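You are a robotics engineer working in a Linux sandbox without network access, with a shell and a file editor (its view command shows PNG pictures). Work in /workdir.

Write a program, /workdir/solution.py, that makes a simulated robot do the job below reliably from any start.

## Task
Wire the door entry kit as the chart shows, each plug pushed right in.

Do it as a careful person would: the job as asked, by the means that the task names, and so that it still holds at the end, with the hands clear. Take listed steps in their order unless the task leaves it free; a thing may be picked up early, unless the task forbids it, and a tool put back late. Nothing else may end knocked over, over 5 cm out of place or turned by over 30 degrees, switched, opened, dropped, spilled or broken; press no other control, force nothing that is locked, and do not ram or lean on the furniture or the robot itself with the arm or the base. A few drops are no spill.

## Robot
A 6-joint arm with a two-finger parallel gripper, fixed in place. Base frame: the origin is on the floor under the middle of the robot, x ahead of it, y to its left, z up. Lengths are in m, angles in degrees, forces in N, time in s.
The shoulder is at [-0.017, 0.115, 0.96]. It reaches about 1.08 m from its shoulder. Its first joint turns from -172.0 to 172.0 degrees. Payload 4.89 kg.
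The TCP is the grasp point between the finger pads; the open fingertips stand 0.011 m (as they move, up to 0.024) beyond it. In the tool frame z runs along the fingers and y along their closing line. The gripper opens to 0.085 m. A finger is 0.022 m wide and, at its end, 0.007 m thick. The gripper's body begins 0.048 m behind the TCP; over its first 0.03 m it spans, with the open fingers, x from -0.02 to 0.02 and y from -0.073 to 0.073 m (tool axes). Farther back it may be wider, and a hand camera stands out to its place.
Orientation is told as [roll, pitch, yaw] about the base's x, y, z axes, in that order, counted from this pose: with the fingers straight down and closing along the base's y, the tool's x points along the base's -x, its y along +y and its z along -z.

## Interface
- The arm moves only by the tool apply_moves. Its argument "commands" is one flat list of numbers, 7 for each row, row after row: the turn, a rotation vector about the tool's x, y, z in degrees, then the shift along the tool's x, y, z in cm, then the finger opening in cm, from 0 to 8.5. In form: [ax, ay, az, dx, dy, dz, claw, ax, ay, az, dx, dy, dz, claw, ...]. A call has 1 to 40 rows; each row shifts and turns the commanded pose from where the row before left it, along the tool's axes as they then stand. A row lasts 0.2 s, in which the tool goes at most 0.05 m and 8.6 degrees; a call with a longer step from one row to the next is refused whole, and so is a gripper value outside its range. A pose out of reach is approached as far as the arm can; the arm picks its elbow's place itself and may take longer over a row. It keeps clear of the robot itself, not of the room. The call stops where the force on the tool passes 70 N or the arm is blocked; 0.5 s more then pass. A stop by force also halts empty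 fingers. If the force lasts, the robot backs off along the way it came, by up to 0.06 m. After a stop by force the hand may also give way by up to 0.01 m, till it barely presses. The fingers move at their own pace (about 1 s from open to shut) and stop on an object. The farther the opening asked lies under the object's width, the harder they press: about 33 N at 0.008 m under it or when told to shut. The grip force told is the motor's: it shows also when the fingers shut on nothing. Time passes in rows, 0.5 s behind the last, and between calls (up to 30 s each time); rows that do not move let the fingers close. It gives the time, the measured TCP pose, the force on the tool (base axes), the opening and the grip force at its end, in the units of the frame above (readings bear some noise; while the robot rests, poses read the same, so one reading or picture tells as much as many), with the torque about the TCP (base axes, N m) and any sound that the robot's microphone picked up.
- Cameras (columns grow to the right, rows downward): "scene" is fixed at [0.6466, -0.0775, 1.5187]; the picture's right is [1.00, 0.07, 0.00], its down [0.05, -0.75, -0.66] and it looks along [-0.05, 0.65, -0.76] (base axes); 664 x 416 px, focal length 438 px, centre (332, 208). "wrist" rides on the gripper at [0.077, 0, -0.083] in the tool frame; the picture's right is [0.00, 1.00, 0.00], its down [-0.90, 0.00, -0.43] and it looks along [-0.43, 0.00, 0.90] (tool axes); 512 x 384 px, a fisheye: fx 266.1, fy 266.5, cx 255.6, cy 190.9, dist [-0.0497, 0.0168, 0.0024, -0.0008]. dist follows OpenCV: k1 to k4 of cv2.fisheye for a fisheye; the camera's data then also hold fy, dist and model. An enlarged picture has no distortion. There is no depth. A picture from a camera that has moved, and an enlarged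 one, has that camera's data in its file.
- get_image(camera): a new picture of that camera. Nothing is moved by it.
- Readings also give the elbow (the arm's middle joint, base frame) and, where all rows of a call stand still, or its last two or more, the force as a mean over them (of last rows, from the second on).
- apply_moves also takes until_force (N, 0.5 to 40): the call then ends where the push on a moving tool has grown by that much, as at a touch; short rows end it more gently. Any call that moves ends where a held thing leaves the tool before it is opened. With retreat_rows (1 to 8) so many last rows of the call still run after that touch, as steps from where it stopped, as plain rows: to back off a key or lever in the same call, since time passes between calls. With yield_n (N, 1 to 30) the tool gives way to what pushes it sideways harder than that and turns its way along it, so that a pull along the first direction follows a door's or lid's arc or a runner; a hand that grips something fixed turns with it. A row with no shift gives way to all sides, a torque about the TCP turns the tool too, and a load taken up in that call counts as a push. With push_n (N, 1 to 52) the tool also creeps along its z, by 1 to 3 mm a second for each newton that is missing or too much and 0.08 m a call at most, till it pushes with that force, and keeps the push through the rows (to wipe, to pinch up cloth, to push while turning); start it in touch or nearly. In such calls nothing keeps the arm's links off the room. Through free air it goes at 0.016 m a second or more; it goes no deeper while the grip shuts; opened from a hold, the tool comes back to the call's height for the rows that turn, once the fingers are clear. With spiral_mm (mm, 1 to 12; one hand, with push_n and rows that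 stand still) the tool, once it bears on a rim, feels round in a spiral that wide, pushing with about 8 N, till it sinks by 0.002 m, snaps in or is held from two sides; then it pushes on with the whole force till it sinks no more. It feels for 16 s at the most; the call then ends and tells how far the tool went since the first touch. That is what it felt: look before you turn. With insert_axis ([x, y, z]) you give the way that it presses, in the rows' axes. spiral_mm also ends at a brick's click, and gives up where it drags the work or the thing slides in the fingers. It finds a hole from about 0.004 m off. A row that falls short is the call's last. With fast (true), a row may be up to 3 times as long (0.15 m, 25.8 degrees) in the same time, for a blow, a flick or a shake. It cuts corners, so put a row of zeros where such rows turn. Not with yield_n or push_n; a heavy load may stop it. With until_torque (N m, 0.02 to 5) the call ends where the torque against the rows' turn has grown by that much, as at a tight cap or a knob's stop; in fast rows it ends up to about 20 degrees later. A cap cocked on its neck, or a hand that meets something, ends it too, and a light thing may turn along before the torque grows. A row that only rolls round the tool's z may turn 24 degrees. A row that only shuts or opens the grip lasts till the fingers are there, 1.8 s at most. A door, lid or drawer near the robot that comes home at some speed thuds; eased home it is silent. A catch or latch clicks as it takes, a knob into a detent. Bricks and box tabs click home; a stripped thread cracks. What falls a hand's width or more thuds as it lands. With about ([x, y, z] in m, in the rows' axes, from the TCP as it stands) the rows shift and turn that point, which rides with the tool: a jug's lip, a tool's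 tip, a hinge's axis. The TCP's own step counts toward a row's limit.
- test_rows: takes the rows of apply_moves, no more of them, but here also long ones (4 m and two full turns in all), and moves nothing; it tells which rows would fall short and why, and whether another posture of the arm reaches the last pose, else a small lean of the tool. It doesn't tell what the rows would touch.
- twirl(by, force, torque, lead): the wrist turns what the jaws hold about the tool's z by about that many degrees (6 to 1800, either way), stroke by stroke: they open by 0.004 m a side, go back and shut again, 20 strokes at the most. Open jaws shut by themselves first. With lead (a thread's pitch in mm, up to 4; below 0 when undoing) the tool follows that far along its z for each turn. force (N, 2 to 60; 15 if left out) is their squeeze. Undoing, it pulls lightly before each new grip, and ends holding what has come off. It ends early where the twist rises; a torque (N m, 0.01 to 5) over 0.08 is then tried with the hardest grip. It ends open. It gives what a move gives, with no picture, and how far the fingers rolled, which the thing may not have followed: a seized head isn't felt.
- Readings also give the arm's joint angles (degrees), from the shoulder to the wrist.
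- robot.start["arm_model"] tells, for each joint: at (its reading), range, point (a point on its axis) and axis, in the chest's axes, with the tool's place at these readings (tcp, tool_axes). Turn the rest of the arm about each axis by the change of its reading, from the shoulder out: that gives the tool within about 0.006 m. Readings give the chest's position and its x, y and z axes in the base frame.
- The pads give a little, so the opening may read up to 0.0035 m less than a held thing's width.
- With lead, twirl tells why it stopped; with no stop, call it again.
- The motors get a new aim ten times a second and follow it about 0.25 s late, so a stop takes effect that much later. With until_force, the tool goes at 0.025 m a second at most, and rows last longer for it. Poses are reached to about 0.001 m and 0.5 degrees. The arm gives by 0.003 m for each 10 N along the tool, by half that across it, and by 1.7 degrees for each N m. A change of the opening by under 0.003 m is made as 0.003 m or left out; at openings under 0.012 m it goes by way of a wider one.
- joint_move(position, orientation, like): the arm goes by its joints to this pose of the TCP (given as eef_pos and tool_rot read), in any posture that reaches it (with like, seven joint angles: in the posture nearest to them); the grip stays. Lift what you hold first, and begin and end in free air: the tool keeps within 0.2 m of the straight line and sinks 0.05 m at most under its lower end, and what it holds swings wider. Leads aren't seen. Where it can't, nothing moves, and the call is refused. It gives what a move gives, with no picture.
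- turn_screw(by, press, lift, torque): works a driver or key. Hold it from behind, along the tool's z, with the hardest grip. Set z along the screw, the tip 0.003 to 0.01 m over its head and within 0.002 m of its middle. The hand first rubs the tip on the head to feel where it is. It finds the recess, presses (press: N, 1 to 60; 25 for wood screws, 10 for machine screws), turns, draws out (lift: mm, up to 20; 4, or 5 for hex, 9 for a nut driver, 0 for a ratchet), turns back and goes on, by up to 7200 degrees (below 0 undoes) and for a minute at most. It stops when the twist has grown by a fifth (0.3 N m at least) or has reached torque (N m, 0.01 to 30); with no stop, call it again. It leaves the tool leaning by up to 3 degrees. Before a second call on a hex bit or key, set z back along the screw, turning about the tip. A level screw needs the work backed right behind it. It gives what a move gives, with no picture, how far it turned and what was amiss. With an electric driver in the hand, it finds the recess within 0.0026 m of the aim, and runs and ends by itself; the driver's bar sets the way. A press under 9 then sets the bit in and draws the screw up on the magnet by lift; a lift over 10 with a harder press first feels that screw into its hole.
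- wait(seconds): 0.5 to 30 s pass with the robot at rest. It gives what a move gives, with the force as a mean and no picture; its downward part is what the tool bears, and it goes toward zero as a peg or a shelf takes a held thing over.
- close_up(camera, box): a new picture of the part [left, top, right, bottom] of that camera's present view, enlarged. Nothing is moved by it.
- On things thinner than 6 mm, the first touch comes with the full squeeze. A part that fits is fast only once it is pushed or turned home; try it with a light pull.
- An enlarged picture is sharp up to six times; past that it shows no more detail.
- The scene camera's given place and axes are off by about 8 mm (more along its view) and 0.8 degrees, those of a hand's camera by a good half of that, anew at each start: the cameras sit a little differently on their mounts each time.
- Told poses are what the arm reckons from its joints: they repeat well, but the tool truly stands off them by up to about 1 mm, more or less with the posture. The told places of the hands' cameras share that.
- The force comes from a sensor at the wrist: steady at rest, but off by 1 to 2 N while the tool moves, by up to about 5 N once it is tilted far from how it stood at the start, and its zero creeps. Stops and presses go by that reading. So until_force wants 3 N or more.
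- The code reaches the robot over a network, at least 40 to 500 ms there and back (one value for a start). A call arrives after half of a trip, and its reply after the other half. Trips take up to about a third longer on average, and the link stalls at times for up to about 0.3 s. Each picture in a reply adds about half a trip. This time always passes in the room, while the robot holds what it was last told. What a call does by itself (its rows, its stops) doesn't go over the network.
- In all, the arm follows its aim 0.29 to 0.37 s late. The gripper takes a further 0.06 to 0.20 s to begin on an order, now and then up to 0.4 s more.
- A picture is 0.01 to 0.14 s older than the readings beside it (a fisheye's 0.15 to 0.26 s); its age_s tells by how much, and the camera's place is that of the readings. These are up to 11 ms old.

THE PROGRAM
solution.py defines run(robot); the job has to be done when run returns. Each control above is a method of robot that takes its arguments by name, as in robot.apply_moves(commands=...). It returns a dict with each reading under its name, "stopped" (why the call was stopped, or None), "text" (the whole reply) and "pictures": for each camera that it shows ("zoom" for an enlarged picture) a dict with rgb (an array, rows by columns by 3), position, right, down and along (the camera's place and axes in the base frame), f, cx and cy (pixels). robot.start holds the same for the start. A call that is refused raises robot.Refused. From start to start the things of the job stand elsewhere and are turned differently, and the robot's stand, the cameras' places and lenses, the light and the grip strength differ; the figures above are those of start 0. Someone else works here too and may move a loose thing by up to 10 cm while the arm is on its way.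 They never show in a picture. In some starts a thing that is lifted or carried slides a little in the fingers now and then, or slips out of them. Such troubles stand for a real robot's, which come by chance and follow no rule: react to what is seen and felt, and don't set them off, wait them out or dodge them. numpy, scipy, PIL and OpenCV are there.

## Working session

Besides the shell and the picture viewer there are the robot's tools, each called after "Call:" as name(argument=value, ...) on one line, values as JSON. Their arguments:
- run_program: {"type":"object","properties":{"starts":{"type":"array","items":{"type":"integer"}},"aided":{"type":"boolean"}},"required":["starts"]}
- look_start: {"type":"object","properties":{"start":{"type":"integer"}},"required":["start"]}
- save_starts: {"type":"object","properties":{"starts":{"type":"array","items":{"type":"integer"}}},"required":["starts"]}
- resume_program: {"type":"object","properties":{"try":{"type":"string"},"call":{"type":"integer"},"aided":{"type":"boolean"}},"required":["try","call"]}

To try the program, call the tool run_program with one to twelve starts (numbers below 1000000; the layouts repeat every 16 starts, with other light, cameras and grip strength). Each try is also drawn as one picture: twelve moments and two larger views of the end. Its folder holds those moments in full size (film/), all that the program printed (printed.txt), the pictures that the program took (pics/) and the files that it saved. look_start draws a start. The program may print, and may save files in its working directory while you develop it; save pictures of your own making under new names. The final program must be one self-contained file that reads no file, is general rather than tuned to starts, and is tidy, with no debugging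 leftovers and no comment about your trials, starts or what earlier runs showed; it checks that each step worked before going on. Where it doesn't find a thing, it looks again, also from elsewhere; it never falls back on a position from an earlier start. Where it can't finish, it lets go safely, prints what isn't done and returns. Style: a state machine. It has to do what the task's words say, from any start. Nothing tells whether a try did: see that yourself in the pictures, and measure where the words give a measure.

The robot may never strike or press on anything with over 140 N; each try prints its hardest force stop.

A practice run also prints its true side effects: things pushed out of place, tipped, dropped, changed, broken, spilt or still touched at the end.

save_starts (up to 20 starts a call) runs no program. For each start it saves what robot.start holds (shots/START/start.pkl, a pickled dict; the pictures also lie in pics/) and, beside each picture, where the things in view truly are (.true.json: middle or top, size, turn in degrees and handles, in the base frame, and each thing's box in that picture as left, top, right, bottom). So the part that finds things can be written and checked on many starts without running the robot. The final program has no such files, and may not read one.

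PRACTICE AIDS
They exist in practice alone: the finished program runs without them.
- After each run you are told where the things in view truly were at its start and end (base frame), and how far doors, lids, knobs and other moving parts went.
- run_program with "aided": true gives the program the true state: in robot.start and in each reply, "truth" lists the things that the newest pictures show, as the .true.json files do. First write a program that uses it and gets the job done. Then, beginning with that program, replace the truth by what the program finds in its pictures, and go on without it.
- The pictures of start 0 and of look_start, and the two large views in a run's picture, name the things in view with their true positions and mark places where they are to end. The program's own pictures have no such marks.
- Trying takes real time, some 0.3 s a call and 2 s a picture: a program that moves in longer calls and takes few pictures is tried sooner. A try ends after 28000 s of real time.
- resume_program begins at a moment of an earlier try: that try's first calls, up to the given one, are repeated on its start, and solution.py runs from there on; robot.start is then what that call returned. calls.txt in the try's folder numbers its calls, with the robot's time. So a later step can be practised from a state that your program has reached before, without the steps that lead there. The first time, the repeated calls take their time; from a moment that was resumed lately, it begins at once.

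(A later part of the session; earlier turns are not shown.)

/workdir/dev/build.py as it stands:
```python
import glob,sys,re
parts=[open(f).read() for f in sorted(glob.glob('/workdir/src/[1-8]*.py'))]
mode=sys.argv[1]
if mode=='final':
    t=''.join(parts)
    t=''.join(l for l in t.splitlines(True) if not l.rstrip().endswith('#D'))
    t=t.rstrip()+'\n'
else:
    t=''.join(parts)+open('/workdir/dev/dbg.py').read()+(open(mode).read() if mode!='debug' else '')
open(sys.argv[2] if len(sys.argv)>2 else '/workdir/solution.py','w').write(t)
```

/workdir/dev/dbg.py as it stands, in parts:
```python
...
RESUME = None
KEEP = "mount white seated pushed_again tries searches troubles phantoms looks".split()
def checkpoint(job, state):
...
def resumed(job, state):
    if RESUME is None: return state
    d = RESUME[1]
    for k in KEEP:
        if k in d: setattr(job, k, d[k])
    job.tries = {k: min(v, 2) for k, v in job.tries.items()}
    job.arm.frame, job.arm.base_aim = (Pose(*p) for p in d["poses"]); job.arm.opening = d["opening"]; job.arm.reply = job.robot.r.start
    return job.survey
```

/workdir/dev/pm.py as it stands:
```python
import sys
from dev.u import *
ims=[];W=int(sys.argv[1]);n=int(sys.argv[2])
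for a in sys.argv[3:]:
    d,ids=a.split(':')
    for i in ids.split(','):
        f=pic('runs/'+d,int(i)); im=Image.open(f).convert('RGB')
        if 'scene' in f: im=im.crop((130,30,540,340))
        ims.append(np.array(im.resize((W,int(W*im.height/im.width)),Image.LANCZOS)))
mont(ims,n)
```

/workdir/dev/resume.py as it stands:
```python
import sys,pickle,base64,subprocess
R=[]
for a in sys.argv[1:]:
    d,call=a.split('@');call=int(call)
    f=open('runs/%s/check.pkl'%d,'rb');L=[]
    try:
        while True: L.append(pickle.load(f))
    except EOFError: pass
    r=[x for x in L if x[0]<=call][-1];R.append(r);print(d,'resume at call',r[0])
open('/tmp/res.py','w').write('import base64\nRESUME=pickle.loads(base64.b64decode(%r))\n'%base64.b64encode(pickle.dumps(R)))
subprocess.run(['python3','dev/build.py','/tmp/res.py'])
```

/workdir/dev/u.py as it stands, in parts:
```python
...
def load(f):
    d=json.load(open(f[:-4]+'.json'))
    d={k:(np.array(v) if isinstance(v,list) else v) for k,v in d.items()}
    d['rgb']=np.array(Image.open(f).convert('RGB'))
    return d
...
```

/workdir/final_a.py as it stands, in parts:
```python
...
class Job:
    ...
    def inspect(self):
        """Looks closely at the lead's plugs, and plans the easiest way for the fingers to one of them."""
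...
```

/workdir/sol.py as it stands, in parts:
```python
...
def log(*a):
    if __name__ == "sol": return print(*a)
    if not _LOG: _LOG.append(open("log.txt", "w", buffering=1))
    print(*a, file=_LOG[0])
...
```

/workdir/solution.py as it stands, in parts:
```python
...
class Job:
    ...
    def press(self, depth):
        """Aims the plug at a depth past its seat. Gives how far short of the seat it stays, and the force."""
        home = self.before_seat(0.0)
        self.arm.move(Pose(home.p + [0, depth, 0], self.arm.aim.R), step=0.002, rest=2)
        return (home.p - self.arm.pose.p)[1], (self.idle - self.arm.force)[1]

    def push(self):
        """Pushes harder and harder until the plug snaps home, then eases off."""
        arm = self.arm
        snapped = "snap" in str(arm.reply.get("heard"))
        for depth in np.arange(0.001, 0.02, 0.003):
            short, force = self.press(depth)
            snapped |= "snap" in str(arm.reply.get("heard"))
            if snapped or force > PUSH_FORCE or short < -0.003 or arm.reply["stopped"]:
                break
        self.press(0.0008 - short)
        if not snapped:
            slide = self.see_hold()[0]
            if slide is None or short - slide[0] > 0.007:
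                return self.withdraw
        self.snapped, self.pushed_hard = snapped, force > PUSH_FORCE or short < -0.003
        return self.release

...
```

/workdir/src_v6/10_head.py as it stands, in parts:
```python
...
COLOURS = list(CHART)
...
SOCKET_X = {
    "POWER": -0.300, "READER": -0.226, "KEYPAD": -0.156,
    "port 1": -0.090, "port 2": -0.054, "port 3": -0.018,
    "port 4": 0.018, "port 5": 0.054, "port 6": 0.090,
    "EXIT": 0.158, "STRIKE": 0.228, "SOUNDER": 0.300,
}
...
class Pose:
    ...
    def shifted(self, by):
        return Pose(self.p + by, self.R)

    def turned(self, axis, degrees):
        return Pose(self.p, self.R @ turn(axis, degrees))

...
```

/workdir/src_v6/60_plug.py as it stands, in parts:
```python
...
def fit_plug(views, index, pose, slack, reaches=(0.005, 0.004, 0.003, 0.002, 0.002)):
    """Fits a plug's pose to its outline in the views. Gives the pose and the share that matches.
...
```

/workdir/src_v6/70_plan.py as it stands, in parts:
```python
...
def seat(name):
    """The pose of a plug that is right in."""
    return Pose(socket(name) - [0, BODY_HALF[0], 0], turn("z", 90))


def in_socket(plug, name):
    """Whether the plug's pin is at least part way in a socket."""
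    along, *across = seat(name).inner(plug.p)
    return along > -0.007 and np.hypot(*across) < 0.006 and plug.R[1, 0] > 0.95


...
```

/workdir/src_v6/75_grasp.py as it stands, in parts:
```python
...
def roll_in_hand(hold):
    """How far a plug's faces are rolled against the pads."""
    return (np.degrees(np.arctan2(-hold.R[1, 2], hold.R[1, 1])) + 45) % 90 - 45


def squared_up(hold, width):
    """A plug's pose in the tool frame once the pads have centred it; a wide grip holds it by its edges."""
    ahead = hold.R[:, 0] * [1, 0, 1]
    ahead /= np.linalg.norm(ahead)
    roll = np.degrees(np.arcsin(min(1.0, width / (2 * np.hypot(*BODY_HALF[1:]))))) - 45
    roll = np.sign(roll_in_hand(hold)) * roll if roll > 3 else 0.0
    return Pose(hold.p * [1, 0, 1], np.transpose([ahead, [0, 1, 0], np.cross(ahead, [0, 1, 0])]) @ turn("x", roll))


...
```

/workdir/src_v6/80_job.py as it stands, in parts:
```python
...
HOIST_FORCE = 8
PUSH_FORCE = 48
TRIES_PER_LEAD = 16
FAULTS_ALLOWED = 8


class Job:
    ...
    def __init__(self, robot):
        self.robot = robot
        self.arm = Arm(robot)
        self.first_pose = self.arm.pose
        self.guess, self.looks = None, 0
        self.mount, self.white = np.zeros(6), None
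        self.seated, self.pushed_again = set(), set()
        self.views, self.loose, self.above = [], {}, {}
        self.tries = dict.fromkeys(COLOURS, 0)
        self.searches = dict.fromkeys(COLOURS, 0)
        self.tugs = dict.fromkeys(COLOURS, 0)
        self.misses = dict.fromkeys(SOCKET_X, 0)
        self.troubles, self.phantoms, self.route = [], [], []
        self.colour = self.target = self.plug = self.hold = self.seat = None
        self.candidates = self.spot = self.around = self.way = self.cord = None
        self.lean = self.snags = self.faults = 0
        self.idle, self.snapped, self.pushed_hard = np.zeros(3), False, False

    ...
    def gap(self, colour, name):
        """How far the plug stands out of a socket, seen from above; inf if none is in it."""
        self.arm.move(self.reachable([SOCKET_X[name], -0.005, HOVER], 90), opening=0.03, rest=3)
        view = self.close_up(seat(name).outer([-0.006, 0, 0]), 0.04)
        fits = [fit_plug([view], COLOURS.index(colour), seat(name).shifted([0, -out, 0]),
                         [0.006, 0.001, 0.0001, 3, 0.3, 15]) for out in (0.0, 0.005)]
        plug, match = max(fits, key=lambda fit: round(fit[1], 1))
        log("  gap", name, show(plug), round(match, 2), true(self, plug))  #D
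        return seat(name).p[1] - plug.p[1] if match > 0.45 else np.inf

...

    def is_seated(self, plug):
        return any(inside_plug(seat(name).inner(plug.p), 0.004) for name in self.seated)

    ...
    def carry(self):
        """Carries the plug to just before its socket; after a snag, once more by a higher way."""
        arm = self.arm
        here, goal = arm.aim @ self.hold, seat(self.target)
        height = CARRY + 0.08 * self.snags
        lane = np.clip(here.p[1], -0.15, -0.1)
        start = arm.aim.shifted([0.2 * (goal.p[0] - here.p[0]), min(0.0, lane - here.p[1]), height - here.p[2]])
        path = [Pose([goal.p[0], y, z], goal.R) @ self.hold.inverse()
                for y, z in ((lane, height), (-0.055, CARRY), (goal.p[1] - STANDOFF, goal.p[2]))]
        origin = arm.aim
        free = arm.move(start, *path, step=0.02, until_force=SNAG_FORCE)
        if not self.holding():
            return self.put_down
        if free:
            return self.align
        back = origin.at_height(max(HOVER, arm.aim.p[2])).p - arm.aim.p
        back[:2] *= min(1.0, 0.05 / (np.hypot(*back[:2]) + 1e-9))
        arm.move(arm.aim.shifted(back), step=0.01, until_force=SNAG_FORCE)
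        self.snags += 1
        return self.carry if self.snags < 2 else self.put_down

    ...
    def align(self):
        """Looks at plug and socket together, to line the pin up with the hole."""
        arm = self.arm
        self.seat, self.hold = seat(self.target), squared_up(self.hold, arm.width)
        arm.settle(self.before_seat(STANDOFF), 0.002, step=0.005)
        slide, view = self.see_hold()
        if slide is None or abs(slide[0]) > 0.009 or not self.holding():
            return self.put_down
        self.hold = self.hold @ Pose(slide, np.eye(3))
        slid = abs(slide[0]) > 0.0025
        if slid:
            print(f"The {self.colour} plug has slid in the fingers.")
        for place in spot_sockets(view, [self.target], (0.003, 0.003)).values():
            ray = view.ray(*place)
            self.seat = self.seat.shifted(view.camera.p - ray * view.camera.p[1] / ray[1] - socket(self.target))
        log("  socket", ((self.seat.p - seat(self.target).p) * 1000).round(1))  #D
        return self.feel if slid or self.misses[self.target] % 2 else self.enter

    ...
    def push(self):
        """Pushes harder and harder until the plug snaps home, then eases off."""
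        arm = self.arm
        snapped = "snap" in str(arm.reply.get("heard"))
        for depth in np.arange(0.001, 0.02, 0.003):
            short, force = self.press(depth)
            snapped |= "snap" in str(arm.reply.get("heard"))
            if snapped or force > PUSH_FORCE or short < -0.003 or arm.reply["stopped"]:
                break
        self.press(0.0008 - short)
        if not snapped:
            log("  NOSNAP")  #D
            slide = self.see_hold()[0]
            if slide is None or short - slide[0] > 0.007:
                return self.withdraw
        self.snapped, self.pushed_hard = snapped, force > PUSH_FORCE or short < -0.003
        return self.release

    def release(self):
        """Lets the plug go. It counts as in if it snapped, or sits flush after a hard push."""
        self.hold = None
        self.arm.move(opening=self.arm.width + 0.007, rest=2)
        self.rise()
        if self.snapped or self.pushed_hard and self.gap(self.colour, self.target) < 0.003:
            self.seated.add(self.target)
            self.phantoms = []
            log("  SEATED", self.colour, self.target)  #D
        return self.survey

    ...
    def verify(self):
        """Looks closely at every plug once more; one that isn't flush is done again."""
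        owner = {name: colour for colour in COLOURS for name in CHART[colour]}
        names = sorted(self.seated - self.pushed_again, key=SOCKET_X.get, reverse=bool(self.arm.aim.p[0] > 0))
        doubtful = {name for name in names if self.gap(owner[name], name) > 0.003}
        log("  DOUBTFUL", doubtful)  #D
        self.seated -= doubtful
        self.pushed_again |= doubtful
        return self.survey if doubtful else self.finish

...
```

```bash
cd /workdir && cp final_a.py solution.py; for d in runs/030_*; do echo == $d; grep "ROLL\|press\|MISS\|NOSNAP\|gap\|DOUBT" $d/log.txt | python3 -c "
import sys,re
for l in sys.stdin:
    w=l.replace('[',' ').replace(']',' ').split()
    if w[0]=='ROLL': print('\n',' '.join(w[1:]),end=': ')
    elif w[0]=='press': print(f'{w[3]}/{-float(w[6]):.0f}N'+('*' if 'snap' in l else ''),end=' ')
    elif w[0]=='gap': print('\n',l.strip(),end='')
    else: print(l.strip(),end=' ')
"; done
```

```text
== runs/030_start42

 port 5 22: -4.6/5N -2.6/13N 0.9/11N* 0.9/4N 
 STRIKE 38: -5./5N -2.2/10N 0.9/10N* 0.8/2N 
 port 6 -22: -5.1/10N -3.4/16N 0.2/15N* 0.1/3N 
 SOUNDER -30: -6.1/10N -4.1/18N -0.3/15N* -0.4/5N 
 port 1 22: -5.1/8N -1.5/12N 0.2/15N* 0.1/4N 
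 POWER 45: -6.1/11N -2.6/14N -0.9/21N* -1./8N 
 READER -38: 
 READER -38: 
 READER -38: 
 READER -38: 
 READER -38: 
 READER -38: 
 READER -38: 
 READER -38: 
 READER -38: 
 READER -38: 
 READER -38: 
 READER -38: 
 READER -38: 
 READER -38: 
 READER -38: 
 READER -38: 
 KEYPAD 30: -5.1/6N -3.2/15N 0.6/12N* 0.5/4N 
 port 4 -22: -4.6/6N -1.4/9N 0.9/9N* 0.8/3N 
 port 2 -22: -10.1/28N MISS 
 port 2 0: -10.3/24N MISS 
 EXIT -45: -6.2/14N -4./23N -1.4/26N 0.6/28N* 0.5/7N 
 port 2 0: -3.7/6N -0.7/8N 1.6/11N* 1.5/5N 
 gap SOUNDER [300.1 -14.7 33.8 | 90.9 0.5 -26.1] 0.95
 gap STRIKE [228.0 -15.1 33.8 | 89.2 -0.0 -0.5] 0.98 T[-0.1, -2.1, -0.1] 88
 gap EXIT [158.1 -15.3 33.8 | 91.6 0.0 -2.4] 1.0 T[0.5, -1.9, -0.1] 88
 gap port 6 [89.6 -17.1 33.6 | 89.4 -0.3 -27.5] 1.0
 gap port 5 [53.2 -15.6 33.9 | 88.6 0.1 6.1] 0.98 T[0.8, -1.6, -1.2] 89
 gap port 4 [17.9 -14.3 33.7 | 90.4 0.2 -27.5] 0.96 T[0.1, -2.2, -1.0] 90
 gap port 2 [-54.4 -15.2 33.8 | 89.9 -0.0 -0.5] 1.0 T[0.9, -1.9, -2.1] 92
 gap port 1 [-90.4 -15.6 33.8 | 88.9 0.1 7.2] 0.97 T[0.8, -0.8, -1.1] 91
 gap KEYPAD [-156.4 -15.9 33.9 | 89.8 0.0 6.1] 1.0 T[1.1, -1.2, -0.2] 89
 gap POWER [-299.8 -16.0 33.7 | 91.9 -1.0 28.8] 1.0 T[0.9, -1.7, -1.0] 90DOUBTFUL set() == runs/030_start44

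 port 5 22: -5.1/7N -3.1/13N 0.2/13N* 0./4N 
 STRIKE 38: 
 STRIKE 38: 
 STRIKE 38: 
 STRIKE 38: 
 STRIKE 38: 
 STRIKE 38: 
 STRIKE 38: 
 STRIKE 38: -3.8/3N -2.5/13N -2.4/20N -2.2/31N -0.9/38N 3.3/34N 3.1/3N NOSNAP 
 gap STRIKE [227.9 -20.5 33.8 | 87.1 0.0 -0.0] 0.06
 STRIKE 38: 
 STRIKE 38: 
 STRIKE 38: 
 STRIKE 38: 
 port 6 -22: -6.9/10N -3./13N -1.4/14N* -1.6/1N 
 SOUNDER -30: -5.2/8N -3.2/16N -0.7/17N 1.6/19N* 1.4/3N 
 KEYPAD 30: -5./8N -1.6/11N* -1.7/6N 
 port 4 -22: -5./9N -3.5/17N -0.6/17N 1.1/24N* 1./7N 
 port 1 22: -5.9/9N -5.2/20N -4.5/27N -3.7/35N -2.1/40N 0.6/40N 4.9/37N 4.5/2N NOSNAP 
 gap port 1 [-90.8 -19.0 34.2 | 88.5 0.8 26.0] 0.95 T[-0.5, -0.8, -1.6] 92-5./20N -4.4/28N -3.5/35N -1.9/39N 2.5/34N 3.4/41N 2.9/3N NOSNAP 
 gap port 1 [-91.8 -20.3 33.8 | 86.0 -0.0 0.1] 1.0 T[-0.9, -0.9, -1.2] 93-4.7/20N -3.9/29N -1.7/31N -0.6/38N 0.9/40N 5.7/35N* 5.4/3N 
 POWER 45: -5.5/8N -3.5/17N 0.4/12N* 0.3/4N 
 port 3 22: -5.4/9N -3.6/16N -0.1/14N* -0.3/4N 
 READER -38: -5.9/12N -4.3/20N -0.4/19N* -0.5/5N 
 EXIT -45: -18.7/-30N MISS 
 EXIT 0: -6.4/12N -3.6/16N -1./19N* -1.2/4N 
 port 2 -22: -5./7N -1./8N* -1.1/4N 
 gap SOUNDER [299.4 -15.4 33.7 | 89.1 -0.1 -8.8] 1.0
 gap EXIT [157.5 -14.9 33.8 | 89.6 -0.0 -0.2] 1.0 T[-0.6, -1.0, -0.2] 91
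 gap port 6 [90.3 -15.8 33.8 | 94.0 0.0 -1.5] 0.86
 gap port 5 [53.4 -15.8 33.8 | 88.1 0.0 0.6] 0.96 T[-0.5, -1.0, -1.2] 92
 gap port 4 [17.7 -15.0 33.7 | 91.5 0.9 -28.7] 0.92 T[0.5, -1.1, -1.1] 92
 gap port 3 [-18.3 -16.2 34.0 | 87.3 1.6 29.7] 1.0 T[-0.9, -0.6, -0.4] 90
 gap port 2 [-53.9 -16.4 33.8 | 92.7 0.0 -1.5] 0.87 T[-0.6, -0.5, 0.8] 88
 gap port 1 [-91.5 -16.0 33.8 | 88.3 0.0 0.5] 1.0 T[0.2, -1.0, -1.2] 92
 gap KEYPAD [-156.4 -16.3 33.9 | 89.1 0.1 6.9] 0.99 T[-0.6, -1.5, -0.3] 90
 gap READER [-225.7 -14.5 33.9 | 91.9 1.0 -25.6] 0.96 T[-0.7, -1.9, 0.6] 88
 gap POWER [-300.9 -15.0 33.8 | 87.9 0.0 1.2] 1.0 T[-0.4, -1.5, 0.8] 87DOUBTFUL set() == runs/030_start6

 READER -38: 
 port 5 22: -4.9/6N -1.2/8N* -1.2/4N 
 STRIKE 38: -5.2/6N -3.6/14N -1.2/16N 1.5/19N* 1.4/3N 
 port 2 -22: -5.4/8N -3.5/16N -2.5/22N 1.6/19N* 1.4/4N 
 EXIT -45: -5.3/10N -2.1/15N 0.1/15N* -0./4N 
 SOUNDER -30: -5.9/12N -2.3/13N* -2.3/5N 
 port 6 -22: -5.9/10N -3.9/18N -0.8/17N* -1./4N 
 READER -38: 
 READER -38: 
 KEYPAD 30: -5.5/10N -1.5/10N* -1.6/6N 
 port 4 -22: -5.3/10N -3.7/16N -0./14N* -0.2/4N 
 port 1 22: -5.1/7N -3./15N 0.6/11N* 0.4/4N 
 POWER 45: -4.6/8N -3.1/15N -0./17N 1.9/20N* 1.8/6N 
 READER -38: 
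 port 3 22: -4.7/8N -3.1/16N 0.1/15N* -0./5N 
 READER -38: 
 READER -38: -5.7/9N -4.2/17N 0.1/15N* -0./4N 
 gap SOUNDER [299.6 -15.4 33.8 | 92.5 -0.1 3.8] 1.0
 gap STRIKE [227.1 -15.2 33.9 | 89.2 0.0 5.7] 1.0 T[0.4, -0.2, 1.2] 89
 gap EXIT [158.0 -15.9 33.8 | 93.1 0.0 -0.4] 0.99 T[0.9, -0.1, 1.3] 89
 gap port 6 [90.2 -16.5 33.9 | 91.4 0.8 -28.1] 0.98
 gap port 5 [53.4 -16.4 33.9 | 89.6 0.0 4.5] 0.99 T[0.2, -0.3, 1.3] 90
 gap port 4 [17.0 -15.1 33.9 | 91.4 -0.0 3.2] 0.94 T[1.2, -0.2, 1.2] 91
 gap port 3 [-18.9 -16.1 33.9 | 89.1 0.0 5.3] 1.0 T[0.4, -0.6, 1.2] 89
 gap port 2 [-54.3 -14.7 33.6 | 89.7 -0.2 -26.7] 0.96 T[0.4, -0.5, 1.5] 91
 gap port 1 [-90.2 -15.5 33.8 | 89.8 0.0 7.8] 1.0 T[0.2, -0.4, 1.3] 89
 gap KEYPAD [-155.7 -15.4 33.8 | 90.3 -0.0 1.9] 1.0 T[-0.7, -0.5, 1.3] 91
 gap READER [-225.4 -14.3 34.1 | 92.3 1.2 -26.9] 0.97 T[-0.3, -1.5, 2.0] 87
 gap POWER [-300.7 -15.2 33.9 | 88.0 0.1 5.0] 1.0 T[0.1, -0.5, 2.2] 88DOUBTFUL set() 
```

```bash
cd /workdir && cmp solution.py final_a.py; diff -r src src_v6 && python3 - <<'E'
from dev.ed import sub
import inspect
print(inspect.getsource(sub))
E
```

```text
def sub(f,a,b):
    t=open(f).read(); assert t.count(a)==1,(f,a,t.count(a)); open(f,'w').write(t.replace(a,b))
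```

```bash
cd /workdir && python3 - <<'E'
from dev.ed import sub
f='src/80_job.py'
sub('src/75_grasp.py',"np.arcsin(min(1.0, width","np.arcsin(min(0.999, width")
sub(f,"PUSH_FORCE = 48\n","PUSH_FORCE = 48\nFLUSH = 0.003\nCREEP = 0.001\n")
sub(f,"        self.misses = dict.fromkeys(SOCKET_X, 0)\n","        self.misses = dict.fromkeys(SOCKET_X, 0)\n        self.gap_allowed = dict.fromkeys(SOCKET_X, FLUSH)\n")
sub(f,"""        fits = [fit_plug([view], COLOURS.index(colour), seat(name).shifted([0, -out, 0]),
                         [0.006, 0.001, 0.0001, 3, 0.3, 15]) for out in (0.0, 0.005)]""",
"""        fits = [fit_plug([view], COLOURS.index(colour), seat(name).shifted([0, -out, 0]).turned("x", roll),
                         [0.006, 0.001, 0.0001, 3, 0.3, 15]) for roll in (0, 30, -30) for out in (0.0, 0.005)]""")
sub(f,"""    def is_seated(self, plug):""","""    def seat_as_held(self):
        \"\"\"The target's seat, rolled round the pin as the plug is in the fingers, so that the hand stays upright.\"\"\"
        return seat(self.target).turned("x", roll_in_hand(self.hold))

    def is_seated(self, plug):""")
sub(f,"here, goal = arm.aim @ self.hold, seat(self.target)","here, goal = arm.aim @ self.hold, self.seat_as_held()")
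sub(f,"        self.seat, self.hold = seat(self.target), squared_up(self.hold, arm.width)\n","        self.hold = squared_up(self.hold, arm.width)\n        self.seat = self.seat_as_held()\n")
sub(f,'''        """Pushes harder and harder until the plug snaps home, then eases off."""''','''        """Pushes harder and harder until the plug snaps in, once more to bring it right home, and eases off."""''')
sub(f,'''            snapped |= "snap" in str(arm.reply.get("heard"))
            if snapped or force > PUSH_FORCE''','''            home, snapped = snapped, snapped or "snap" in str(arm.reply.get("heard"))
            if home or force > PUSH_FORCE''')
sub(f,'''        if self.snapped or self.pushed_hard and self.gap(self.colour, self.target) < 0.003:
            self.seated.add(self.target)
''','''        gap = self.gap(self.colour, self.target)
        if self.snapped or self.pushed_hard and gap < FLUSH:
            self.seated.add(self.target)
            self.gap_allowed[self.target] = np.clip(gap + CREEP, CREEP, FLUSH)
''')
sub(f,'''"""Looks closely at every plug once more; one that isn't flush is done again."""''','''"""Looks closely at every plug once more; one that isn't flush, or has crept out, is pushed in again."""''')
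sub(f,"self.gap(owner[name], name) > 0.003}","self.gap(owner[name], name) > self.gap_allowed[name]}")
sub('dev/dbg.py','KEEP = "mount white seated pushed_again','KEEP = "gap_allowed mount white seated pushed_again')
E
python3 - <<'E'
import pickle
for d in ('022_start123458','019_start43','015_start18','013_start6','013_start3'):
    try:
        f=open(f'/workdir/runs/{d}/check.pkl','rb');L=[]
        while True: L.append(pickle.load(f))
    except EOFError: pass
    except Exception as e: print(d,e); continue
    print(d,[x[0] for x in L], list(L[-1][1]))
E
grep -n "grip 0.019" -B12 runs/019_start43/log.txt | head -30
```

```text
022_start123458 [20, 60, 95, 134, 166, 205, 238, 276, 313, 353, 386, 425, 460] ['mount', 'white', 'seated', 'pushed_again', 'tries', 'searches', 'troubles', 'phantoms', 'looks', 'poses', 'opening', 'start']
019_start43 [20, 62, 99, 139, 172, 218, 251, 290, 323, 382, 438, 472, 519, 553] ['mount', 'white', 'seated', 'pushed_again', 'tries', 'searches', 'troubles', 'phantoms', 'looks', 'poses', 'opening', 'start']
015_start18 [20, 67, 102, 141, 173, 220, 242, 266, 296, 328, 364, 397, 437, 460, 495, 532, 566] ['mount', 'white', 'seated', 'pushed_again', 'tries', 'searches', 'troubles', 'phantoms', 'looks', 'poses', 'opening', 'start']
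013_start6 [20, 56, 111, 149, 186, 246, 285, 345, 405, 464, 525, 562, 592, 649, 699, 720, 753, 813, 872, 896, 933, 963, 1005, 1043, 1074, 1096, 1127, 1154, 1177, 1199, 1221, 1243, 1301, 1323, 1346, 1370, 1407, 1445] ['mount', 'white', 'seated', 'pushed_again', 'tries', 'searches', 'troubles', 'phantoms', 'looks', 'poses', 'opening', 'start']
013_start3 [20, 80, 141, 181, 254, 307, 359, 408, 460, 514, 551, 614, 652, 687, 711, 771, 833, 858, 894, 918, 942, 967, 992, 1016, 1041, 1080, 1118, 1175, 1213, 1268, 1305] ['mount', 'white', 'seated', 'pushed_again', 'tries', 'searches', 'troubles', 'phantoms', 'looks', 'poses', 'opening', 'start']
274-   green [22.1 -125.5 10.5 | 15.0 0.3 -17.2 s0.93] [-218.4 -199.7 8.2 | -123.0 -1.7 2.3 s0.92]
275-   yellow [392.6 -33.9 6.0 | 97.2 -3.5 -4.2 s0.78]
276-choose call 392 pic 117 t 932 real 1100
277-order (('green', 'yellow'), np.float64(0.0)) {}
278-CHOOSE green KEYPAD [ 0.064 -0.208  0.   ]
279-inspect call 392 pic 117 t 932 real 1100
280-  inspect [-218.7 -199.7 7.6 | -123.3 0.2 -4.2 s1.00] 
281-  way 3.8 [-26.    0.   -2.   23.    1.9] lean 0.0
282-  inspect [22.3 -123.8 8.4 | 15.8 2.6 -5.8 s0.94] 
283-  way 0.0 [-2.   0.  -2.  23.   2.7] lean 0.0
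284-grasp call 404 pic 123 t 955 real 1118
285-  between [24.0 -123.3 8.3 | 15.4 1.8 -36.2] 1.0
286:  grip 0.0196 41.7 -36
```

```bash
cd /workdir && python3 - <<'E'
from dev.ed import sub
sub('dev/dbg.py','''job.arm.reply = job.robot.r.start
''','''job.arm.reply = job.robot.r.start
    job.arm.base_aim = job.arm.frame @ job.arm.pose
''')
E
python3 dev/resume.py 022_start123458@313
```

```text
022_start123458 resume at call 313
```

Call:
resume_program(try="021_start123458", call=354)

```text
start 123458: the program ran to its end; ended at 1234 s after 198 calls; force stops 0; side effects: none; picture: runs/031_start123458/film.png
truly, at the start (base frame, m): red lead middle [0.406, 0.506, 0.741]; red plug middle [0.408, 0.629, 0.747], turned -22.0 degrees; red plug middle [0.491, 0.579, 0.749], turned -22.0 degrees; blue lead middle [0.52, 0.537, 0.744]; blue plug middle [0.548, 0.657, 0.747], turned -43.0 degrees; blue plug middle [0.611, 0.593, 0.747], turned -45.0 degrees; green lead middle [0.368, 0.699, 0.743]; green plug middle [0.34, 0.812, 0.747], turned -9.0 degrees; green plug middle [0.429, 0.799, 0.747], turned -9.0 degrees; yellow lead middle [0.592, 0.306, 0.741]; yellow plug middle [0.677, 0.386, 0.747], turned -68.0 degrees; yellow plug middle [0.708, 0.302, 0.747], turned -69.0 degrees; orange lead middle [0.613, 0.424, 0.743]; orange plug middle [0.656, 0.532, 0.747], turned -44.0 degrees; orange plug middle [0.72, 0.469, 0.747], turned -44.0 degrees; white lead middle [0.477, 0.573, 0.743]
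truly, at the end (base frame, m): red lead middle [0.436, 0.724, 0.755]; red plug middle [0.575, 0.702, 0.774], turned -44.0 degrees; red plug middle [0.426, 0.851, 0.774], turned -46.0 degrees; blue lead middle [0.506, 0.655, 0.754]; blue plug middle [0.626, 0.651, 0.774], turned -44.0 degrees; blue plug middle [0.478, 0.798, 0.774], turned -46.0 degrees; green lead middle [0.517, 0.652, 0.765]; green plug middle [0.529, 0.749, 0.774], turned -45.0 degrees; yellow lead middle [0.611, 0.534, 0.76]; yellow plug middle [0.601, 0.677, 0.774], turned -45.0 degrees; yellow plug middle [0.75, 0.527, 0.774], turned -45.0 degrees; orange lead middle [0.668, 0.47, 0.754]; orange plug middle [0.677, 0.6, 0.774], turned -44.0 degrees; orange plug middle [0.8, 0.478, 0.774], turned -45.0 degrees; white lead middle [0.718, 0.434, 0.758]; white plug middle [0.851, 0.427, 0.774], turned -45.0 degrees
All six leads are wired.
```

```bash
cd /workdir && python3 dev/resume.py 019_start43@382
```

```text
019_start43 resume at call 382
```

Call:
resume_program(try="019_start43", call=382)

```text
start 43: the program ran to its end; ended at 1458 s after 242 calls; force stops 0; side effects: none; picture: runs/032_start43/film.png
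truly, at the start (base frame, m): red lead middle [0.398, 0.388, 0.743]; red plug middle [0.435, 0.496, 0.747], turned -41.0 degrees; red plug middle [0.504, 0.439, 0.747], turned -45.0 degrees; blue lead middle [0.582, 0.303, 0.743]; blue plug middle [0.59, 0.419, 0.747], turned -27.0 degrees; blue plug middle [0.67, 0.378, 0.747], turned -27.0 degrees; green lead middle [0.289, 0.599, 0.743]; green plug middle [0.347, 0.699, 0.747], turned -53.0 degrees; green plug middle [0.402, 0.628, 0.747], turned -53.0 degrees; yellow lead middle [0.801, 0.153, 0.743]; yellow plug middle [0.834, 0.264, 0.747], turned -39.0 degrees; yellow plug middle [0.904, 0.207, 0.747], turned -39.0 degrees; orange lead middle [0.688, 0.188, 0.743]; orange plug middle [0.683, 0.304, 0.747], turned -20.0 degrees; orange plug middle [0.767, 0.273, 0.747], turned -20.0 degrees; white lead middle [0.465, 0.428, 0.743]
truly, at the end (base frame, m): red lead middle [0.435, 0.58, 0.758]; red plug middle [0.575, 0.561, 0.774], turned -44.0 degrees; red plug middle [0.426, 0.71, 0.774], turned -46.0 degrees; blue lead middle [0.484, 0.518, 0.754]; blue plug middle [0.479, 0.656, 0.774], turned -44.0 degrees; blue plug middle [0.626, 0.51, 0.774], turned -46.0 degrees; green lead middle [0.521, 0.475, 0.756]; green plug middle [0.529, 0.608, 0.775], turned -45.0 degrees; green plug middle [0.651, 0.485, 0.774], turned -46.0 degrees; yellow lead middle [0.615, 0.392, 0.76]; yellow plug middle [0.751, 0.386, 0.774], turned -45.0 degrees; yellow plug middle [0.601, 0.536, 0.774], turned -45.0 degrees; orange lead middle [0.668, 0.328, 0.754]; orange plug middle [0.677, 0.459, 0.774], turned -44.0 degrees; orange plug middle [0.799, 0.336, 0.774], turned -46.0 degrees; white lead middle [0.719, 0.293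, 0.761]
All six leads are wired.
```

```bash
cd /workdir && cp final_a.py solution.py; cat > dev/pr.py <<'E'
import sys,glob
for d in sorted(sum((glob.glob('runs/'+a) for a in sys.argv[1:]),[])):
    print('\n==',d,end='')
    for l in open(d+'/log.txt'):
        w=l.replace('[',' ').replace(']',' ').replace('port ','p').split()
        if not w: continue
        if w[0]=='grip': print('\n',' '.join(w),end=': ')
        elif w[0]=='press': print(f'{w[3]}/{-float(w[6]):.0f}N'+('*' if 'snap' in l else ''),end=' ')
        elif w[0]=='gap': print(f'gap {w[1]} {-float(w[3])-15.5:.1f} r{float(w[8]):.0f} m{w[9]};',end=' ')
        elif w[0]=='verify': print('\n verify',end=' ')
        elif w[0] in('MISS','NOSNAP','DOUBTFUL','FEEL','PUTDOWN','HOOKED','LOST','EMPTY','HEARD','TUG'): print(' '.join(w[:2] if w[0]!='DOUBTFUL' else w),end=' ')
E
python3 dev/pr.py '031_*' '032_*'
```

```text
== runs/031_start123458
 grip 0.0196 34.8 -33: -4.3/4N -2.3/10N -1./16N 2./16N* 3.4/24N 3.2/5N gap p4 0.3 r31 m0.93; 
 grip 0.0141 34.8 -3: -4.9/5N -2.7/11N -0./11N 1.6/16N* 1.7/30N 1.5/1N gap KEYPAD -1.4 r0 m1.0; 
 grip 0.0141 35.2 -1: -4.3/6N -1.3/8N 1./9N* 1.2/21N 1./2N gap EXIT -0.8 r-0 m1.0; 
 grip 0.0141 34.9 0: -6.4/11N -2.5/14N -0.7/16N* -0.5/28N -0.8/4N gap p2 -0.8 r-0 m1.0; 
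 verify gap SOUNDER 0.2 r0 m1.0; gap STRIKE -0.7 r-0 m0.99; gap EXIT -0.4 r-0 m1.0; gap p6 -0.1 r-0 m1.0; gap p5 -0.9 r-1 m1.0; gap p4 -0.2 r31 m0.87; gap p3 0.9 r1 m1.0; gap p2 -0.7 r-0 m0.99; gap p1 -0.1 r-0 m0.98; gap KEYPAD -1.7 r-0 m0.96; gap READER -0.4 r-0 m0.97; gap POWER -0.4 r-0 m0.99; DOUBTFUL set() 
== runs/032_start43
 grip 0.0196 41.7 -36: -6.6/10N -6.3/24N -6.2/34N -5.1/40N -3./42N -0.5/44N 2.1/43N 5.5/43N 5.3/3N NOSNAP gap KEYPAD 1.1 r-30 m0.36; 
 grip 0.014 41.7 -1: -4.6/8N -1.3/9N* -0.9/18N -1./6N gap p4 0.0 r-0 m0.94; 
 grip 0.014 42.0 0: -5.1/8N -1.1/8N* -0.4/16N -0.5/5N gap KEYPAD -0.8 r-0 m0.98; 
 grip 0.014 41.5 -2: -5.7/8N -4.1/14N -2.8/20N 1.2/18N* 1.4/26N 0.9/4N gap p2 0.7 r-0 m0.97; 
 grip 0.014 42.3 1: -5.5/11N -4./19N 0.2/17N* 0.5/25N 0.3/6N gap EXIT -0.4 r1 m1.0; 
 verify gap POWER 0.1 r0 m1.0; gap READER 0.0 r-0 m0.96; gap KEYPAD -0.7 r-0 m0.98; gap p1 -0.5 r-0 m0.97; gap p2 0.4 r-0 m1.0; gap p3 0.4 r-1 m1.0; gap p4 -0.1 r-0 m1.0; gap p5 0.0 r-1 m1.0; gap p6 0.0 r-0 m1.0; gap EXIT -0.5 r0 m1.0; gap STRIKE 0.5 r0 m1.0; gap SOUNDER 1.0 r-0 m1.0; DOUBTFUL set() 
```

```bash
cd /workdir && sed -n 1,60p runs/032_start43/log.txt | cut -c1-150; ls runs/032_start43/pics | grep png | head -30 | tr '\n' ' '; tail -8 dev/u.py
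```

```text
survey call 382 pic 0 t 0 real 0
   green [-218.5 -199.5 8.4 | -123.1 -1.1 2.5 s0.97] [21.9 -125.2 9.8 | 14.8 -3.4 -18.6 s0.92]
   yellow [392.9 -34.1 5.1 | 95.0 0.5 -5.5 s0.78] [303.5 -42.2 4.7 | 94.2 2.2 -3.3 s0.78]
choose call 392 pic 5 t 932 real 9
order (('green', 'yellow'), np.float64(2.0)) {}
CHOOSE green KEYPAD [ 0.064 -0.208  0.   ]
inspect call 392 pic 5 t 932 real 9
  inspect [-218.7 -199.9 8.2 | -124.2 2.6 -4.1 s1.00] 
  way 3.8 [-26.    0.   -2.   23.    2.5] lean 0.0
  inspect [22.4 -123.7 9.0 | 15.8 1.5 -7.2 s0.93] 
  way 0.0 [-2.   0.  -2.  23.   3.3] lean 0.0
grasp call 404 pic 11 t 954 real 22
  between [23.2 -123.7 9.1 | 15.2 0.5 -36.3] 1.0
  grip 0.0196 41.7 -36
lift call 410 pic 12 t 966 real 28
hoist call 411 pic 12 t 970 real 33
lay_out call 415 pic 13 t 994 real 63
carry call 417 pic 13 t 1008 real 79
align call 418 pic 13 t 1015 real 89
  hold [-156.7 -36.5 33.3 | 90.3 0.3 0.2] [2.1 2.4 0.6] 
  socket [-0.3  0.   0.7]
enter call 420 pic 14 t 1017 real 91
  press -0.003 [-0.2 -6.6  0.5] [  1.1 -10.5   3.2] None
push call 422 pic 14 t 1022 real 95
  press 0.001 [-0.3 -6.3  0.7] [  2.5 -23.8   5.3] None
  press 0.004 [-0.3 -6.2  0.7] [  1.8 -34.5   8.9] None
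  press 0.007 [-0.2 -5.1 -0.4] [  3.7 -40.    8.1] None
  press 0.01 [-0.3 -3.  -2.9] [  3.3 -41.7   3.6] None
  press 0.013 [-0.  -0.5 -5.7] [  2.7 -43.7  -2. ] None
  press 0.016 [-0.2  2.1 -7.7] [  3.  -42.9  -5.8] None
  press 0.019 [-0.2  5.5 -9.9] [  3.6 -42.7 -10.1] None
  press 0.0063 [-0.6  5.3 -0.2] [ 0.3 -2.9 -1.5] None
  NOSNAP
  hold [-156.9 -10.2 34.8 | 89.8 0.0 0.0] [-9.5 -8.1 -0.1] 
release call 431 pic 15 t 1039 real 113
  gap KEYPAD [-157.3 -16.6 33.1 | 90.4 0.2 -29.7] 0.36 
survey call 435 pic 16 t 1045 real 117
   green [42.6 -219.4 6.7 | 3.3 -0.4 3.0 s0.97] [-153.8 -27.6 13.2 | 95.3 -0.2 -5.5 s0.72]
   yellow [392.6 -34.2 5.4 | 97.0 -0.3 -5.3 s0.81]
choose call 445 pic 21 t 1060 real 126
order (('green', 'yellow'), np.float64(0.5)) {}
CHOOSE green port 4 [-0.216 -0.178  0.   ]
inspect call 445 pic 21 t 1060 real 126
  inspect [42.3 -218.5 8.1 | 3.0 -0.5 -1.0 s1.00] 
  way 0.0 [-2.   0.  -2.  23.   2.4] lean 0.5
grasp call 451 pic 24 t 1070 real 131
  between [42.0 -218.2 8.1 | 3.2 -0.5 -0.7] 1.0
  grip 0.014 41.7 -1
lift call 456 pic 25 t 1080 real 136
hoist call 457 pic 25 t 1085 real 142
lay_out call 461 pic 26 t 1109 real 181
carry call 463 pic 26 t 1122 real 196
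align call 464 pic 26 t 1130 real 206
  hold [18.4 -35.2 34.2 | 89.7 -0.2 0.0] [ 0.5 -0.4  0.4] 
  socket [-0.3  0.   0.6]
enter call 466 pic 27 t 1132 real 208
  press -0.003 [ 0.4 -4.6  1.9] [-0.5 -8.5  4.9] None
push call 468 pic 27 t 1138 real 212
  press 0.001 [ 0.2 -1.3  2.1] [ 1.  -9.1  5.5] snap
  press 0.004 [ 0.2 -0.9  2.1] [  0.4 -17.7   5.6] None
437_wrist.png 439_wrist.png 441_wrist.png 444_wrist.png 446_wrist.png 448_zoom.png 450_zoom.png 452_zoom.png 454_zoom.png 456_zoom.png 458_zoom.png 463_zoom.png 470_scene.png 475_zoom.png 486_zoom.png 490_zoom.png 493_wrist.png 495_wrist.png 497_wrist.png 499_wrist.png 501_wrist.png 503_zoom.png 505_zoom.png 507_zoom.png 511_zoom.png 518_scene.png 523_zoom.png 532_zoom.png 534_wrist.png 536_wrist.png def warp(p,o,a,b,na,nb):
    A,B=np.meshgrid(np.arange(-na,na+1),np.arange(-nb,nb+1))
    uv=proj(p,o+A[...,None]*a+B[...,None]*b).astype(np.float32)
    return cv2.remap(p['rgb'],uv[...,0],uv[...,1],cv2.INTER_CUBIC)

def pic(d,i):
    L=sorted(glob.glob(d+'/pics/*.png'),key=lambda f:(int(f.split('/')[-1].split('_')[0]),f))
    return L[i+1 if L[0].split('/')[-1].startswith('000') else i-1]
```

```bash
cd /workdir && python3 dev/pm.py 430 3 032_start43:11,12,14,15,16,18
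```

```text
(no output)
```

View /tmp/m.png

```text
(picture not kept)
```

```bash
cd /workdir && grep -n "by_edges" src/80_job.py; python3 - <<'E'
from dev.ed import sub
f='src/80_job.py'
sub(f,"        self.hold = squared_up(self.hold, arm.width)\n        self.seat = self.seat_as_held()\n","        by_edges = abs(roll_in_hand(self.hold)) > 1\n        self.hold = squared_up(self.hold, arm.width)\n        self.seat = self.seat_as_held()\n")
sub(f,"return self.feel if slid or self.misses","return self.feel if slid or by_edges or self.misses")
sub(f,"            if slide is None or short - slide[0] > 0.007:\n","            if slide is None or short - slide[0] > (0.007 if in_socket(self.plug, self.target) else 0.002):\n")
E
python3 dev/resume.py 019_start43@382 015_start18@266 013_start6@896 013_start3@711
```

```text
019_start43 resume at call 382
015_start18 resume at call 266
013_start6 resume at call 896
013_start3 resume at call 711
```

Call:
resume_program(try="019_start43", call=382)

```text
start 43: the program ran to its end; ended at 1358 s after 204 calls; force stops 0; side effects: none; picture: runs/033_start43/film.png
truly, at the start (base frame, m): red lead middle [0.398, 0.388, 0.743]; red plug middle [0.435, 0.496, 0.747], turned -41.0 degrees; red plug middle [0.504, 0.439, 0.747], turned -45.0 degrees; blue lead middle [0.582, 0.303, 0.743]; blue plug middle [0.59, 0.419, 0.747], turned -27.0 degrees; blue plug middle [0.67, 0.378, 0.747], turned -27.0 degrees; green lead middle [0.289, 0.599, 0.743]; green plug middle [0.347, 0.699, 0.747], turned -53.0 degrees; green plug middle [0.402, 0.628, 0.747], turned -53.0 degrees; yellow lead middle [0.801, 0.153, 0.743]; yellow plug middle [0.834, 0.264, 0.747], turned -39.0 degrees; yellow plug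 middle [0.904, 0.207, 0.747], turned -39.0 degrees; orange lead middle [0.688, 0.188, 0.743]; orange plug middle [0.683, 0.304, 0.747], turned -20.0 degrees; orange plug middle [0.767, 0.273, 0.747], turned -20.0 degrees; white lead middle [0.465, 0.428, 0.743]
truly, at the end (base frame, m): red lead middle [0.434, 0.582, 0.758]; red plug middle [0.575, 0.561, 0.774], turned -45.0 degrees; red plug middle [0.426, 0.71, 0.774], turned -46.0 degrees; blue lead middle [0.484, 0.519, 0.754]; blue plug middle [0.479, 0.656, 0.774], turned -44.0 degrees; blue plug middle [0.626, 0.51, 0.774], turned -46.0 degrees; green lead middle [0.516, 0.481, 0.756]; green plug middle [0.529, 0.608, 0.774], turned -43.0 degrees; green plug middle [0.651, 0.485, 0.774], turned -45.0 degrees; yellow lead middle [0.611, 0.392, 0.759]; yellow plug middle [0.601, 0.536, 0.774], turned -45.0 degrees; yellow plug middle [0.75, 0.386, 0.774], turned -46.0 degrees; orange lead middle [0.668, 0.328, 0.754]; orange plug middle [0.677, 0.459, 0.774], turned -44.0 degrees; orange plug middle [0.799, 0.336, 0.774], turned -46.0 degrees; white lead middle [0.718, 0.293, 0.761]
All six leads are wired.
```

Call:
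resume_program(try="015_start18", call=266)

```text
refused: try: one of 024_start123458, 025_start123458, 026_start123458, 027_start123458, 028_start123458, 029_start123458, 030_start6, 030_start44, 030_start42, 031_start123458, 032_start43, 033_start43
```

```bash
cd /workdir && cp solution.py /tmp/res_sol.py; cp final_a.py solution.py; python3 dev/pr.py '033_*' '034_*'
```

```text
== runs/033_start43
 grip 0.0196 41.7 -36: FEEL -3.0 -5.8/8N -1.4/8N* -0.5/16N -0.8/4N gap KEYPAD -0.3 r30 m0.98; 
 grip 0.014 41.9 -1: -4.8/7N -1.7/9N -0.2/12N* -0./25N -0.2/2N gap p4 -0.1 r-0 m0.97; 
 grip 0.014 41.6 -4: -5.3/8N -3.9/15N -2.9/21N 1.3/17N* 1.3/26N 1.1/3N gap EXIT -0.4 r1 m1.0; 
 grip 0.014 42.0 -1: -5.5/10N -3.8/18N -0.1/17N* 0.8/21N 0.6/5N gap p2 -0.3 r-0 m0.99; 
 verify gap SOUNDER 1.2 r-0 m1.0; gap STRIKE 0.6 r0 m0.99; gap EXIT -0.4 r0 m1.0; gap p6 0.3 r-0 m1.0; gap p5 0.3 r-0 m1.0; gap p4 0.0 r-0 m1.0; gap p3 0.1 r-0 m1.0; gap p2 -0.4 r-0 m0.99; gap p1 -0.6 r-1 m0.97; gap KEYPAD -0.4 r30 m0.98; gap READER 0.0 r-0 m0.96; gap POWER -0.1 r-0 m0.99; DOUBTFUL set() 
```

```bash
cd /workdir && python3 dev/build.py debug && python3 - <<'E'
t=open('solution.py').read()
a="        self.press(0.0008 - short)\n"
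assert t.count(a)==1
t=t.replace(a,a+"""        if snapped and self.target not in self.pushed_again and list(SOCKET_X).index(self.target) % 2:
            for d in np.arange(0.002, 0.018, 0.001):
                s2, f2 = self.press(-short - d)
                if s2 - short > 0.0015: break
            self.press(-short - min(0.004, s2 - short))
""")
a="np.clip(gap + CREEP, CREEP, FLUSH)\n"
t=t.replace(a,"0.001 if list(SOCKET_X).index(self.target) % 2 else -0.01\n")
open('solution.py','w').write(t)
E
```

```text
(no output)
```

Call:
run_program(starts=[42,44,6], aided=true)

```text
start 42: the program ran to its end; ended at 1674 s after 1033 calls; force stops 0; side effects: none; picture: runs/034_start42/film.png
truly, at the start (base frame, m): red lead middle [0.283, 0.681, 0.744]; red plug middle [0.381, 0.754, 0.747], turned -73.0 degrees; red plug middle [0.391, 0.665, 0.747], turned -72.0 degrees; blue lead middle [0.523, 0.541, 0.744]; blue plug middle [0.591, 0.634, 0.747], turned -59.0 degrees; blue plug middle [0.639, 0.557, 0.747], turned -60.0 degrees; green lead middle [0.273, 0.683, 0.745]; green plug middle [0.21, 0.777, 0.747], turned 2.0 degrees; green plug middle [0.337, 0.801, 0.747], turned -10.0 degrees; yellow lead middle [0.61, 0.291, 0.741]; yellow plug middle [0.643, 0.402, 0.747], turned -40.0 degrees; yellow plug middle [0.713, 0.345, 0.747], turned -40.0 degrees; orange lead middle [0.489, 0.451, 0.744]; orange plug middle [0.556, 0.547, 0.747], turned -57.0 degrees; orange plug middle [0.604, 0.469, 0.747], turned -58.0 degrees; white lead middle [0.456, 0.608, 0.744]
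truly, at the end (base frame, m): red lead middle [0.4, 0.744, 0.754]; red plug middle [0.391, 0.886, 0.773], turned -45.0 degrees; red plug middle [0.539, 0.738, 0.773], turned -47.0 degrees; blue lead middle [0.447, 0.698, 0.754]; blue plug middle [0.444, 0.834, 0.773], turned -45.0 degrees; blue plug middle [0.59, 0.687, 0.773], turned -47.0 degrees; green lead middle [0.52, 0.653, 0.764]; green plug middle [0.493, 0.785, 0.773], turned 135.0 degrees; green plug middle [0.616, 0.661, 0.773], turned 136.0 degrees; yellow lead middle [0.573, 0.573, 0.755]; yellow plug middle [0.565, 0.712, 0.773], turned -45.0 degrees; yellow plug middle [0.715, 0.563, 0.773], turned -45.0 degrees; orange lead middle [0.677, 0.541, 0.751]; orange plug middle [0.765, 0.513, 0.773], turned -45.0 degrees; orange plug middle [0.642, 0.636, 0.773], turned -45.0 degrees; white lead middle [0.674, 0.471, 0.754]
All six leads are wired.

start 44: the program ran to its end; ended at 2037 s after 1273 calls; force stops 0; side effects: none; picture: runs/034_start44/film.png
truly, at the start (base frame, m): red lead middle [0.473, 0.503, 0.743]; red plug middle [0.492, 0.619, 0.747], turned -33.0 degrees; red plug middle [0.568, 0.569, 0.747], turned -34.0 degrees; blue lead middle [0.575, 0.42, 0.743]; blue plug middle [0.643, 0.519, 0.747], turned -55.0 degrees; blue plug middle [0.686, 0.439, 0.747], turned -57.0 degrees; green lead middle [0.374, 0.529, 0.744]; green plug middle [0.435, 0.629, 0.747], turned -53.0 degrees; green plug middle [0.488, 0.554, 0.747], turned -56.0 degrees; yellow lead middle [0.705, 0.189, 0.743]; yellow plug middle [0.769, 0.286, 0.747], turned -55.0 degrees; yellow plug middle [0.818, 0.213, 0.747], turned -57.0 degrees; orange lead middle [0.633, 0.275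, 0.743]; orange plug middle [0.688, 0.387, 0.747], turned -43.0 degrees; orange plug middle [0.732, 0.311, 0.747], turned -44.0 degrees; white lead middle [0.567, 0.446, 0.744]
truly, at the end (base frame, m): red lead middle [0.527, 0.608, 0.769]; red plug middle [0.646, 0.561, 0.774], turned -45.0 degrees; red plug middle [0.497, 0.709, 0.774], turned -44.0 degrees; blue lead middle [0.555, 0.519, 0.755]; blue plug middle [0.55, 0.657, 0.774], turned -44.0 degrees; blue plug middle [0.697, 0.51, 0.773], turned -46.0 degrees; green lead middle [0.65, 0.519, 0.767]; green plug middle [0.722, 0.485, 0.773], turned -45.0 degrees; green plug middle [0.6, 0.607, 0.774], turned -42.0 degrees; yellow lead middle [0.687, 0.391, 0.758]; yellow plug middle [0.821, 0.386, 0.773], turned -45.0 degrees; yellow plug middle [0.67, 0.534, 0.775], turned -44.0 degrees; orange lead middle [0.792, 0.37, 0.753]; orange plug middle [0.871, 0.336, 0.773], turned -45.0 degrees; orange plug middle [0.747, 0.458, 0.773], turned -45.0 degrees; white lead middle [0.782, 0.312, 0.755]
A cord hangs on the fingers.
Not done: red lead to POWER, red lead to port 1

start 6: the program ran to its end; ended at 1526 s after 1027 calls; force stops 0; side effects: none; picture: runs/034_start6/film.png
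truly, at the start (base frame, m): red lead middle [0.267, 0.639, 0.743]; red plug middle [0.335, 0.734, 0.747], turned -59.0 degrees; red plug middle [0.381, 0.657, 0.747], turned -59.0 degrees; blue lead middle [0.461, 0.51, 0.744]; blue plug middle [0.464, 0.625, 0.747], turned -26.0 degrees; blue plug middle [0.547, 0.589, 0.747], turned -25.0 degrees; green lead middle [0.244, 0.725, 0.744]; green plug middle [0.212, 0.837, 0.747], turned -7.0 degrees; green plug middle [0.302, 0.826, 0.747], turned -7.0 degrees; yellow lead middle [0.68, 0.316, 0.743]; yellow plug middle [0.748, 0.41, 0.747], turned -58.0 degrees; yellow plug middle [0.795, 0.334, 0.747], turned -58.0 degrees; orange lead middle [0.563, 0.41, 0.743]; orange plug middle [0.641, 0.496, 0.747], turned -65.0 degrees; orange plug middle [0.679, 0.414, 0.747], turned -65.0 degrees; white lead middle [0.414, 0.577, 0.743]
truly, at the end (base frame, m): red lead middle [0.362, 0.723, 0.761]; red plug middle [0.504, 0.703, 0.773], turned -45.0 degrees; red plug middle [0.356, 0.851, 0.774], turned -45.0 degrees; blue lead middle [0.414, 0.659, 0.754]; blue plug middle [0.408, 0.799, 0.773], turned -44.0 degrees; blue plug middle [0.555, 0.652, 0.773], turned -46.0 degrees; green lead middle [0.448, 0.618, 0.755]; green plug middle [0.458, 0.749, 0.773], turned -45.0 degrees; green plug middle [0.581, 0.626, 0.773], turned -45.0 degrees; yellow lead middle [0.544, 0.536, 0.758]; yellow plug middle [0.679, 0.527, 0.774], turned -44.0 degrees; yellow plug middle [0.53, 0.677, 0.774], turned -46.0 degrees; orange lead middle [0.6, 0.468, 0.753]; orange plug middle [0.606, 0.601, 0.773], turned -45.0 degrees; orange plug middle [0.729, 0.478, 0.774], turned -46.0 degrees; white lead middle [0.636, 0.438, 0.758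]
All six leads are wired.
```

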